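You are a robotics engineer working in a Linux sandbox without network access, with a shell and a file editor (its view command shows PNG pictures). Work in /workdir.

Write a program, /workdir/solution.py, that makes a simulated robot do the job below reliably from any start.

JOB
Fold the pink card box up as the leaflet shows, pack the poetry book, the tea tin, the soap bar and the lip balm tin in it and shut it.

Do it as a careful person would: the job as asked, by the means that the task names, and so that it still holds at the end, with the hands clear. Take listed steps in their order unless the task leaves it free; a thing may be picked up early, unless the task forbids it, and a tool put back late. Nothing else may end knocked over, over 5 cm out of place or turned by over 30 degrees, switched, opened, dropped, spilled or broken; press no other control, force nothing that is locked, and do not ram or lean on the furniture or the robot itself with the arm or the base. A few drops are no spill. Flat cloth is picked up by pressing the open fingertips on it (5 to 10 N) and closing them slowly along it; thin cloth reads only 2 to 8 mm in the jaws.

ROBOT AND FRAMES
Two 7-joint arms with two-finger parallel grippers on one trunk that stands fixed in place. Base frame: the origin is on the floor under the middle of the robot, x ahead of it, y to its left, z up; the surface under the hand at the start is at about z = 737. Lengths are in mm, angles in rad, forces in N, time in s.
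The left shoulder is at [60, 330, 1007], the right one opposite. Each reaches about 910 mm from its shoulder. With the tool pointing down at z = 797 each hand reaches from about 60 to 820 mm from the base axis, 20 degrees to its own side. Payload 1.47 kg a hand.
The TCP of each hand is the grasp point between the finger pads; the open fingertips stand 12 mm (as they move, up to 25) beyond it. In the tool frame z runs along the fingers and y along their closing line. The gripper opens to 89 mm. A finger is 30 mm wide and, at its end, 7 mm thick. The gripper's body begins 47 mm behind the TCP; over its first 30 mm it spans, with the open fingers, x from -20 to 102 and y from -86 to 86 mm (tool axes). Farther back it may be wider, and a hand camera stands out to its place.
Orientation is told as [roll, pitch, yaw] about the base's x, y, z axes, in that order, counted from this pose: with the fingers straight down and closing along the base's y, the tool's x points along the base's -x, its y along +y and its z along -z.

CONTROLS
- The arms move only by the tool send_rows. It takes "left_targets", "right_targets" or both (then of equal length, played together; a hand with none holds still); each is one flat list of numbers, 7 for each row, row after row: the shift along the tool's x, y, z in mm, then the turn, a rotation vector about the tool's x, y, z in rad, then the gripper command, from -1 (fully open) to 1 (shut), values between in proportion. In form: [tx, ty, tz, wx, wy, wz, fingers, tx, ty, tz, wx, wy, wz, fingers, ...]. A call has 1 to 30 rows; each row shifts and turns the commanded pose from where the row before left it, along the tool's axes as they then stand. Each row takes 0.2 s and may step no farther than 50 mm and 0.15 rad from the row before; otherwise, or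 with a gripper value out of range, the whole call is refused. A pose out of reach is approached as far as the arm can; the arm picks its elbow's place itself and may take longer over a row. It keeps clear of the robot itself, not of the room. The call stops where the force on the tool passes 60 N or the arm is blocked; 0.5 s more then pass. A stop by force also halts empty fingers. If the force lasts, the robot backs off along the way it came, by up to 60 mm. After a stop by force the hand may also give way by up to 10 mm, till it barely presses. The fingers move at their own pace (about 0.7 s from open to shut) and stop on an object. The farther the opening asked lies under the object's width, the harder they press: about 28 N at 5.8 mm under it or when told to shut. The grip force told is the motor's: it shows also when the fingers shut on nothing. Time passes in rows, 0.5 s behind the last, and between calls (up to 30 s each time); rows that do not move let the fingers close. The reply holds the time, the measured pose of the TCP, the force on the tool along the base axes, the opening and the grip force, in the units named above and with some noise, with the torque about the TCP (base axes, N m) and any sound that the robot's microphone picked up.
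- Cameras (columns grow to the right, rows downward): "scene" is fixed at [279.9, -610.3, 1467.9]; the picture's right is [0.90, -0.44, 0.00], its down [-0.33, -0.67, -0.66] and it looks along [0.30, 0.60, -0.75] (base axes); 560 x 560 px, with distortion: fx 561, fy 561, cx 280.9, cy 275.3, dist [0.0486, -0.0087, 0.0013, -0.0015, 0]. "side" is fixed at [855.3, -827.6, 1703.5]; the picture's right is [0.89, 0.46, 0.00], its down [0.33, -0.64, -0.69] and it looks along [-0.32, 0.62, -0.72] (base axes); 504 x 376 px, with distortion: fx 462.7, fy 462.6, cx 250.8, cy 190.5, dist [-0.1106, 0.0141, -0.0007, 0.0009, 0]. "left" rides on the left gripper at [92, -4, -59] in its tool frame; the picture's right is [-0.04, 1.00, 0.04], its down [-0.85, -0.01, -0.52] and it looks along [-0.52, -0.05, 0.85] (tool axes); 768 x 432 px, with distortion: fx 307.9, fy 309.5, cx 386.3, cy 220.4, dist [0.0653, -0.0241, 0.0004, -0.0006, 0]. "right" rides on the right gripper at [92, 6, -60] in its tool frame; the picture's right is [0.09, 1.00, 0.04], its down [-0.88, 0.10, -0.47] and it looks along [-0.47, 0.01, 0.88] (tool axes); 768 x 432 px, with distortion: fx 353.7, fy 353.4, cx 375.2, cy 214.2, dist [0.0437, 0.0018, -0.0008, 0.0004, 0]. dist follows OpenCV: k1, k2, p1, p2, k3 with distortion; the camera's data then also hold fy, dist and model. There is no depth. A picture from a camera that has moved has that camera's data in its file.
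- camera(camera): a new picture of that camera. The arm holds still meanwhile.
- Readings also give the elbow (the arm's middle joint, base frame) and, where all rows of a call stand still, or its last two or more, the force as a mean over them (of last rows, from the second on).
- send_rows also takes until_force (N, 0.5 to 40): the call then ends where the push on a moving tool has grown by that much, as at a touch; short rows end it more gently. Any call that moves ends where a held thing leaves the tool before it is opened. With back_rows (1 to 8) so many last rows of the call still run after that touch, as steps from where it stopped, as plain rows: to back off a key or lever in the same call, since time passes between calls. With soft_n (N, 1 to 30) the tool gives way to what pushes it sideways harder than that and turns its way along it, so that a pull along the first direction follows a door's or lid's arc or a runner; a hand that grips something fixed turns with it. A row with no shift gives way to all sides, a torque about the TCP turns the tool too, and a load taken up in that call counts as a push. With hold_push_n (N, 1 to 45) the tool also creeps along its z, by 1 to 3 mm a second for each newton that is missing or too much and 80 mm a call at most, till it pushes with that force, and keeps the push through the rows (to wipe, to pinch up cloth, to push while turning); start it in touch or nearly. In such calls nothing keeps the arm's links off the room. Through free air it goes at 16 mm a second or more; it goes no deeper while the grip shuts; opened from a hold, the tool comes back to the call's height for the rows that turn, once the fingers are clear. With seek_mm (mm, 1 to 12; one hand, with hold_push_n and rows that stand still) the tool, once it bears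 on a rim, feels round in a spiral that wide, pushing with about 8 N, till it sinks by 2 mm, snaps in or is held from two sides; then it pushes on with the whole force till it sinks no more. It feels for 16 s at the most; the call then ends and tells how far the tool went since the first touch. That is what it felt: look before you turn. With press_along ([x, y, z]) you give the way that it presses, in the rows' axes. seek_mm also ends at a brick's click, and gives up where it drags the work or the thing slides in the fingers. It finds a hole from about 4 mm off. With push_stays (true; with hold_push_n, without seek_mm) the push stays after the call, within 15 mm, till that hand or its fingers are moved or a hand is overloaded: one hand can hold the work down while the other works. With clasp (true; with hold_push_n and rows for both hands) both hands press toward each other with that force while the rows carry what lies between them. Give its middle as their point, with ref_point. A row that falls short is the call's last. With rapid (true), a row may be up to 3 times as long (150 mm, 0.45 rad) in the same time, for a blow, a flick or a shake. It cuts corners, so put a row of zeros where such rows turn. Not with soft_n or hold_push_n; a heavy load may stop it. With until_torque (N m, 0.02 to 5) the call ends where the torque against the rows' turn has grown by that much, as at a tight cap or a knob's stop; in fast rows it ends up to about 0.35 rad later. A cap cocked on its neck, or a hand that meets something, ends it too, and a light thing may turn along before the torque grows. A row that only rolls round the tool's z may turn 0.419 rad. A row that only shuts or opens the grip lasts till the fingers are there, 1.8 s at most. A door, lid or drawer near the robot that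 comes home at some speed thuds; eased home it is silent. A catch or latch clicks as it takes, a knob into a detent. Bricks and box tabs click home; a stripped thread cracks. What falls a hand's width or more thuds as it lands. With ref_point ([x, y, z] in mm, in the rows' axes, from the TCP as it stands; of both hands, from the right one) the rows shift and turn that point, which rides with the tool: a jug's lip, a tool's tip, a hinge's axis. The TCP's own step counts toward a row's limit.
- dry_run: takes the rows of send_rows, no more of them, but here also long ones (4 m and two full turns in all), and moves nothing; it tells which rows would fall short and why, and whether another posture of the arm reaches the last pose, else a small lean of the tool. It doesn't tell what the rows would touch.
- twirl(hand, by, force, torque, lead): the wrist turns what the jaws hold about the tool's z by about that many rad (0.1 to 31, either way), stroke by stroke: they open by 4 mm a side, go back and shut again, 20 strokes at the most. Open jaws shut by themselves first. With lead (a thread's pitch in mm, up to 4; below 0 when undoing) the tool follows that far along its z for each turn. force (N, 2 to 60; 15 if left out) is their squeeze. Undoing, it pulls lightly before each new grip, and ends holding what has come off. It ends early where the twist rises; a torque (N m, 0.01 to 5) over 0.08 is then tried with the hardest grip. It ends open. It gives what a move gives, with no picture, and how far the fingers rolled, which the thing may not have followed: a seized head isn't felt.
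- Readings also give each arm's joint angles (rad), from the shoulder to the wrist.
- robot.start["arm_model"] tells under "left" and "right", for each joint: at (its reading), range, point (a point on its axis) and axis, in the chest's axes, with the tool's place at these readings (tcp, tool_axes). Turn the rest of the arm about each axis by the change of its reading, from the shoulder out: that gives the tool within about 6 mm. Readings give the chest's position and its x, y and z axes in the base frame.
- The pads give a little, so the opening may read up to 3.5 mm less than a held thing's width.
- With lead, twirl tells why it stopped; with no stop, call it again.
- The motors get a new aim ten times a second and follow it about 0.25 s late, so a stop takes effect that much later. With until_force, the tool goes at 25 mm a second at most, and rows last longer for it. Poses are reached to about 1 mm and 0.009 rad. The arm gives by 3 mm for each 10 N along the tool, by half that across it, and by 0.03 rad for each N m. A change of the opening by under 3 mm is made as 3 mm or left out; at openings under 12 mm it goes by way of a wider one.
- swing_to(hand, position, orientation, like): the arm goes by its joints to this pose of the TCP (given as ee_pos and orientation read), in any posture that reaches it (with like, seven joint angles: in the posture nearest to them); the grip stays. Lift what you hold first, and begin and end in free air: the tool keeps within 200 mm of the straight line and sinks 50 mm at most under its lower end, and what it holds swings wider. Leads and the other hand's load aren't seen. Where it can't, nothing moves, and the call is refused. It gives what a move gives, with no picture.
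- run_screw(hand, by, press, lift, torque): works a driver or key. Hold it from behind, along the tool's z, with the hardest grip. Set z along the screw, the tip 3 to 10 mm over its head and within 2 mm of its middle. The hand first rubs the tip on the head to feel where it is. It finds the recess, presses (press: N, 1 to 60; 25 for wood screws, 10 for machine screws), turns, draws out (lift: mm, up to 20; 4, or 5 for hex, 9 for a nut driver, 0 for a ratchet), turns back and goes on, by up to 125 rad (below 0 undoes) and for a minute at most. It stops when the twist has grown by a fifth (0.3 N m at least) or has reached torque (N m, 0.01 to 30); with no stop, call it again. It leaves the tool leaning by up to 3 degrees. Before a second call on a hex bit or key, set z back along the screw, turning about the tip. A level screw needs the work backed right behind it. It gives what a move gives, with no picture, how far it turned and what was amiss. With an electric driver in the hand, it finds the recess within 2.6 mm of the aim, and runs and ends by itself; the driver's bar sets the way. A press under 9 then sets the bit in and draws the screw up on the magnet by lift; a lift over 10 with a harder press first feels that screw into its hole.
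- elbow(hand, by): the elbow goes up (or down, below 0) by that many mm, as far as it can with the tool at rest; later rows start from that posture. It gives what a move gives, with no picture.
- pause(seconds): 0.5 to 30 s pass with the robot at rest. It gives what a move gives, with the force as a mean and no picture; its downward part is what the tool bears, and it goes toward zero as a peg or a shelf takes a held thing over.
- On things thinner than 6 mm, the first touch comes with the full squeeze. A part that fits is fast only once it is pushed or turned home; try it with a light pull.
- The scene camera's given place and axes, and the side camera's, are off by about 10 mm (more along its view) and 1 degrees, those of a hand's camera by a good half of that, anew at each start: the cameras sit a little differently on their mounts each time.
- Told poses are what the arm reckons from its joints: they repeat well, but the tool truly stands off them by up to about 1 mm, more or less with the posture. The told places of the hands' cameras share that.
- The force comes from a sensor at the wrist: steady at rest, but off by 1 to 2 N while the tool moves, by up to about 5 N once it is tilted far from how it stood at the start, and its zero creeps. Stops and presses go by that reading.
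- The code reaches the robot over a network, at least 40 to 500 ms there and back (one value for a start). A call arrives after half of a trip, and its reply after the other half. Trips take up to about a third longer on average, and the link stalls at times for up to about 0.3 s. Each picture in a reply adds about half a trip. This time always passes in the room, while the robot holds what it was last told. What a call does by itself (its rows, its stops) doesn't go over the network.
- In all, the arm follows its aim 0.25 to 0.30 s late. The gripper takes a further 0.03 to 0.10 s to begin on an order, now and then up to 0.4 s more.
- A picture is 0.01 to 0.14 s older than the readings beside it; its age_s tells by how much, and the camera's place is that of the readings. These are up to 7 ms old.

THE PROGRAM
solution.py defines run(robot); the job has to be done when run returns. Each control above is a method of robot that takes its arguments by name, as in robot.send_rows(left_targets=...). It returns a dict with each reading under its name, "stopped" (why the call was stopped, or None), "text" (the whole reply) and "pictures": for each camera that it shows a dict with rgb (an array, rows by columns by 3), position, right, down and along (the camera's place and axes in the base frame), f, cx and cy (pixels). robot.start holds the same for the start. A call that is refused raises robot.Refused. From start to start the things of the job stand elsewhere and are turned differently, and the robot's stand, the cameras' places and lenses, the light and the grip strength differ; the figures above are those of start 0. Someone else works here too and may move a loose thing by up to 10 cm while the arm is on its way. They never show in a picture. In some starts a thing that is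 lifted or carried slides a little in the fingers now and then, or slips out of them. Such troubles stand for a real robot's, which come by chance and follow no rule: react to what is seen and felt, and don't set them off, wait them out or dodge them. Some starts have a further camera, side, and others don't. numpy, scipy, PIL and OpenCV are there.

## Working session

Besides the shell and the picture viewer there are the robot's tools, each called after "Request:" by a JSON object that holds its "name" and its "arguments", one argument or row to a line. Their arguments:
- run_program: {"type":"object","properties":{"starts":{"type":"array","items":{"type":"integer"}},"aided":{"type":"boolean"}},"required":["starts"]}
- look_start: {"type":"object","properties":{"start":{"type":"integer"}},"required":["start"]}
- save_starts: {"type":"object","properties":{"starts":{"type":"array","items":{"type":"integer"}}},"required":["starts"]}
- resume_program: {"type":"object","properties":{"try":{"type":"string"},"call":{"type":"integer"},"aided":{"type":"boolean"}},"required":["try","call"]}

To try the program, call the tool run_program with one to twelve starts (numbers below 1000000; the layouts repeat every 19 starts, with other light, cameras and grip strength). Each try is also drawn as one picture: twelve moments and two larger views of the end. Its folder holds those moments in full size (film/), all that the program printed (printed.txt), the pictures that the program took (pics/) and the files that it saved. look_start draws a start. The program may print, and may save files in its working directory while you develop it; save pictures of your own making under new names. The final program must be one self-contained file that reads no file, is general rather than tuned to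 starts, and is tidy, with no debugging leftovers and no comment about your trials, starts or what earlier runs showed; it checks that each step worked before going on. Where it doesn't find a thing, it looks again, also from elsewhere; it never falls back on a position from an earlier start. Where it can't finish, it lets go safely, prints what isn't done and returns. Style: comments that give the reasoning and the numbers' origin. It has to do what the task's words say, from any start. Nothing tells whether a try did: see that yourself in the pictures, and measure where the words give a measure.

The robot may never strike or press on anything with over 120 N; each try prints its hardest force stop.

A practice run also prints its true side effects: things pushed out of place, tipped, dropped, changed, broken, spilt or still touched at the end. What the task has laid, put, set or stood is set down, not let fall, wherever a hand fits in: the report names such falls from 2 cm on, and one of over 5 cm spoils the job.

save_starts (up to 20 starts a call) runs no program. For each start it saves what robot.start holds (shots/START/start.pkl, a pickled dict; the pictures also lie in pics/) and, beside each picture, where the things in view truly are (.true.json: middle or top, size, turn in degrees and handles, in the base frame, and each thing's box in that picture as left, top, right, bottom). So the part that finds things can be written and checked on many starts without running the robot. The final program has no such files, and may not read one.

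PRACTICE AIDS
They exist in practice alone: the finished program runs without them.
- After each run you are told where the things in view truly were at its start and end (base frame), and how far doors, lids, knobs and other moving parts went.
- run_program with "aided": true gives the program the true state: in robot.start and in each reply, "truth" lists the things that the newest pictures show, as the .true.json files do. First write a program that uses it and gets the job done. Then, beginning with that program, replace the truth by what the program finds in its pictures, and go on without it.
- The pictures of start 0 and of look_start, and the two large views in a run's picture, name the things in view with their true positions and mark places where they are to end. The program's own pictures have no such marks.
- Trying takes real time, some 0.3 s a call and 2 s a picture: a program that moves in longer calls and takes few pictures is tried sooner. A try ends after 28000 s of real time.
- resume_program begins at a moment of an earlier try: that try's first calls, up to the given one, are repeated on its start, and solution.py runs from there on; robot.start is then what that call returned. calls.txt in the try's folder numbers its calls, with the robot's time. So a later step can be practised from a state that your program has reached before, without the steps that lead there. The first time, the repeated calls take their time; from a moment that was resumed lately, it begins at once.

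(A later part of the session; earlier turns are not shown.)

View /workdir/dev/chk_077.png

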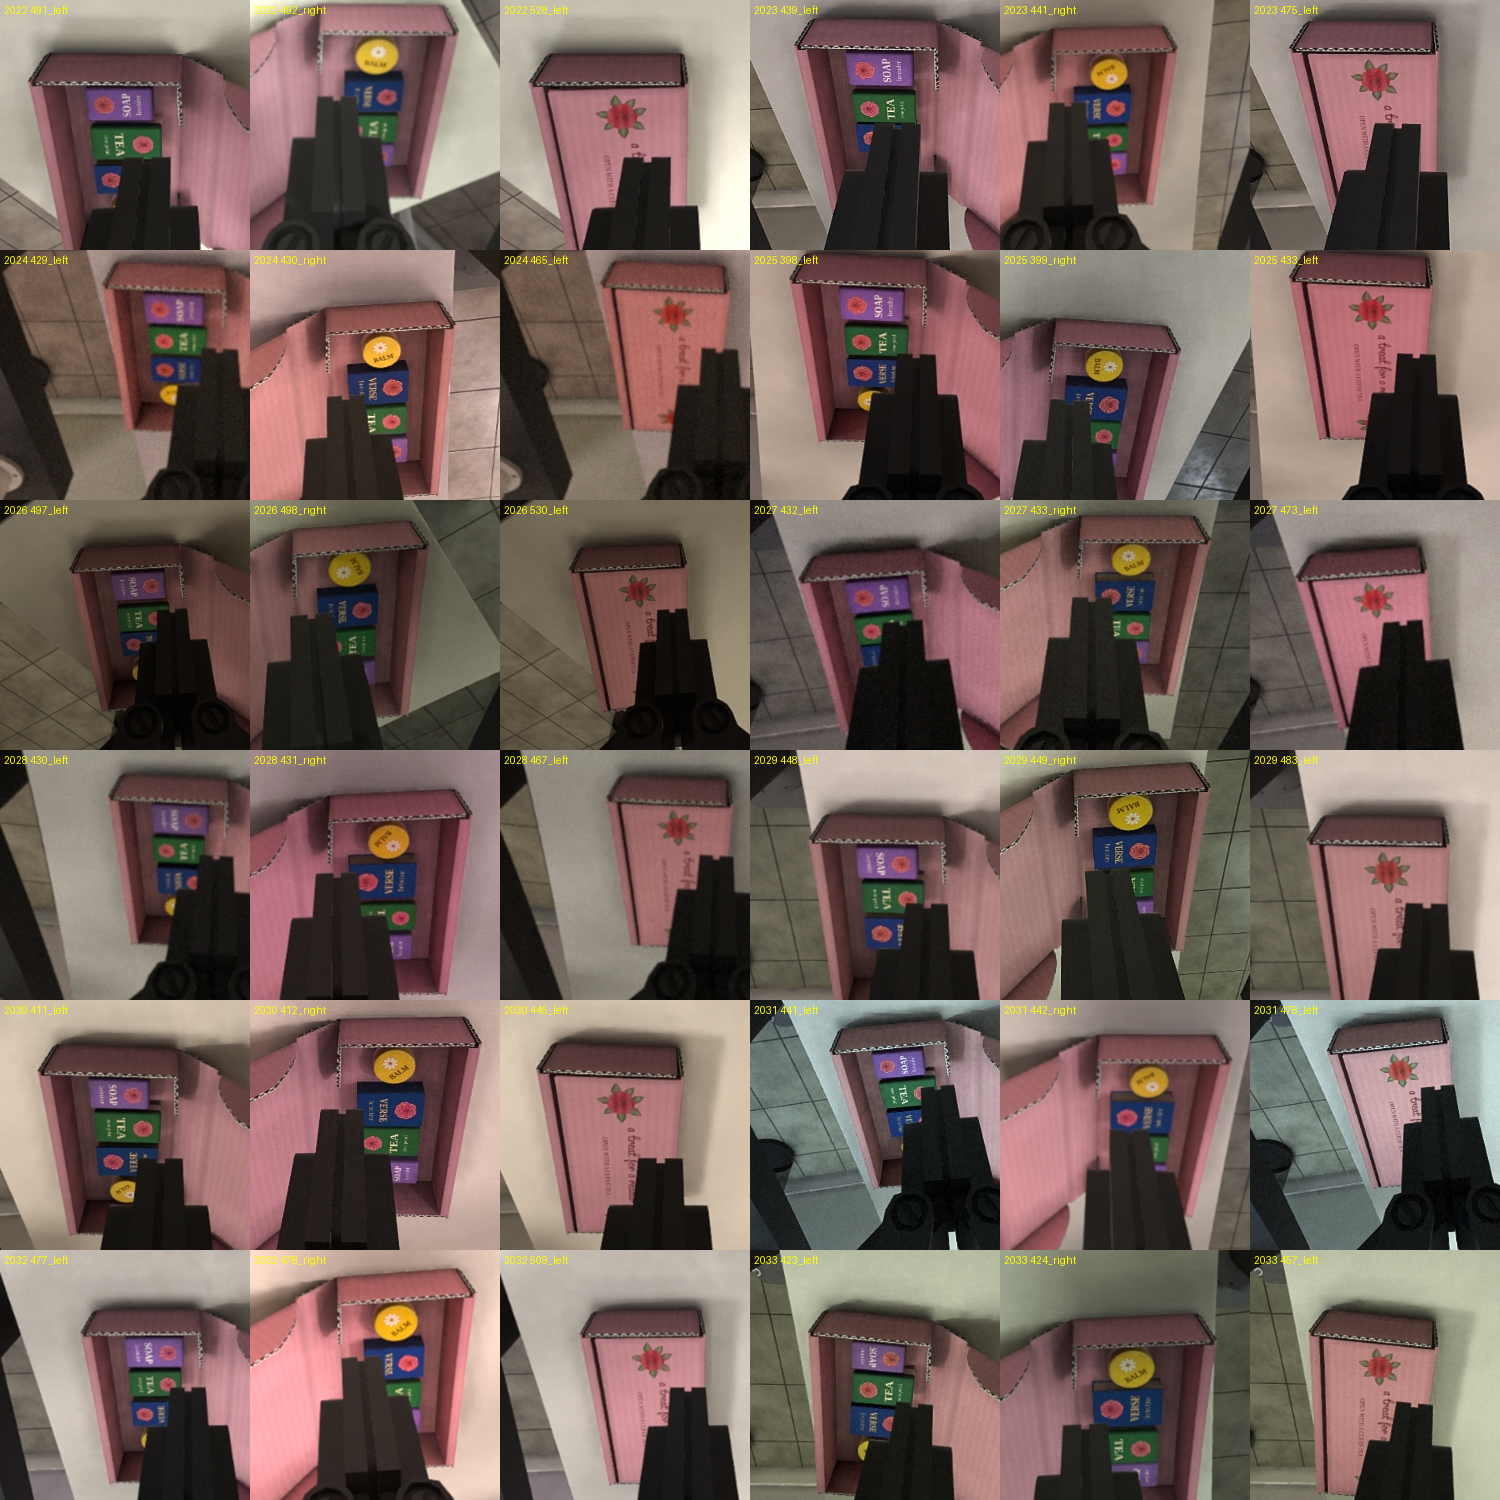

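```bash
cd /workdir && cmp solution.py runs/077_start2022/solution.py && python -c "import solution; print('ok', solution.run)"
```

```text
ok <function run at 0x7f32ae0a72e0>
```

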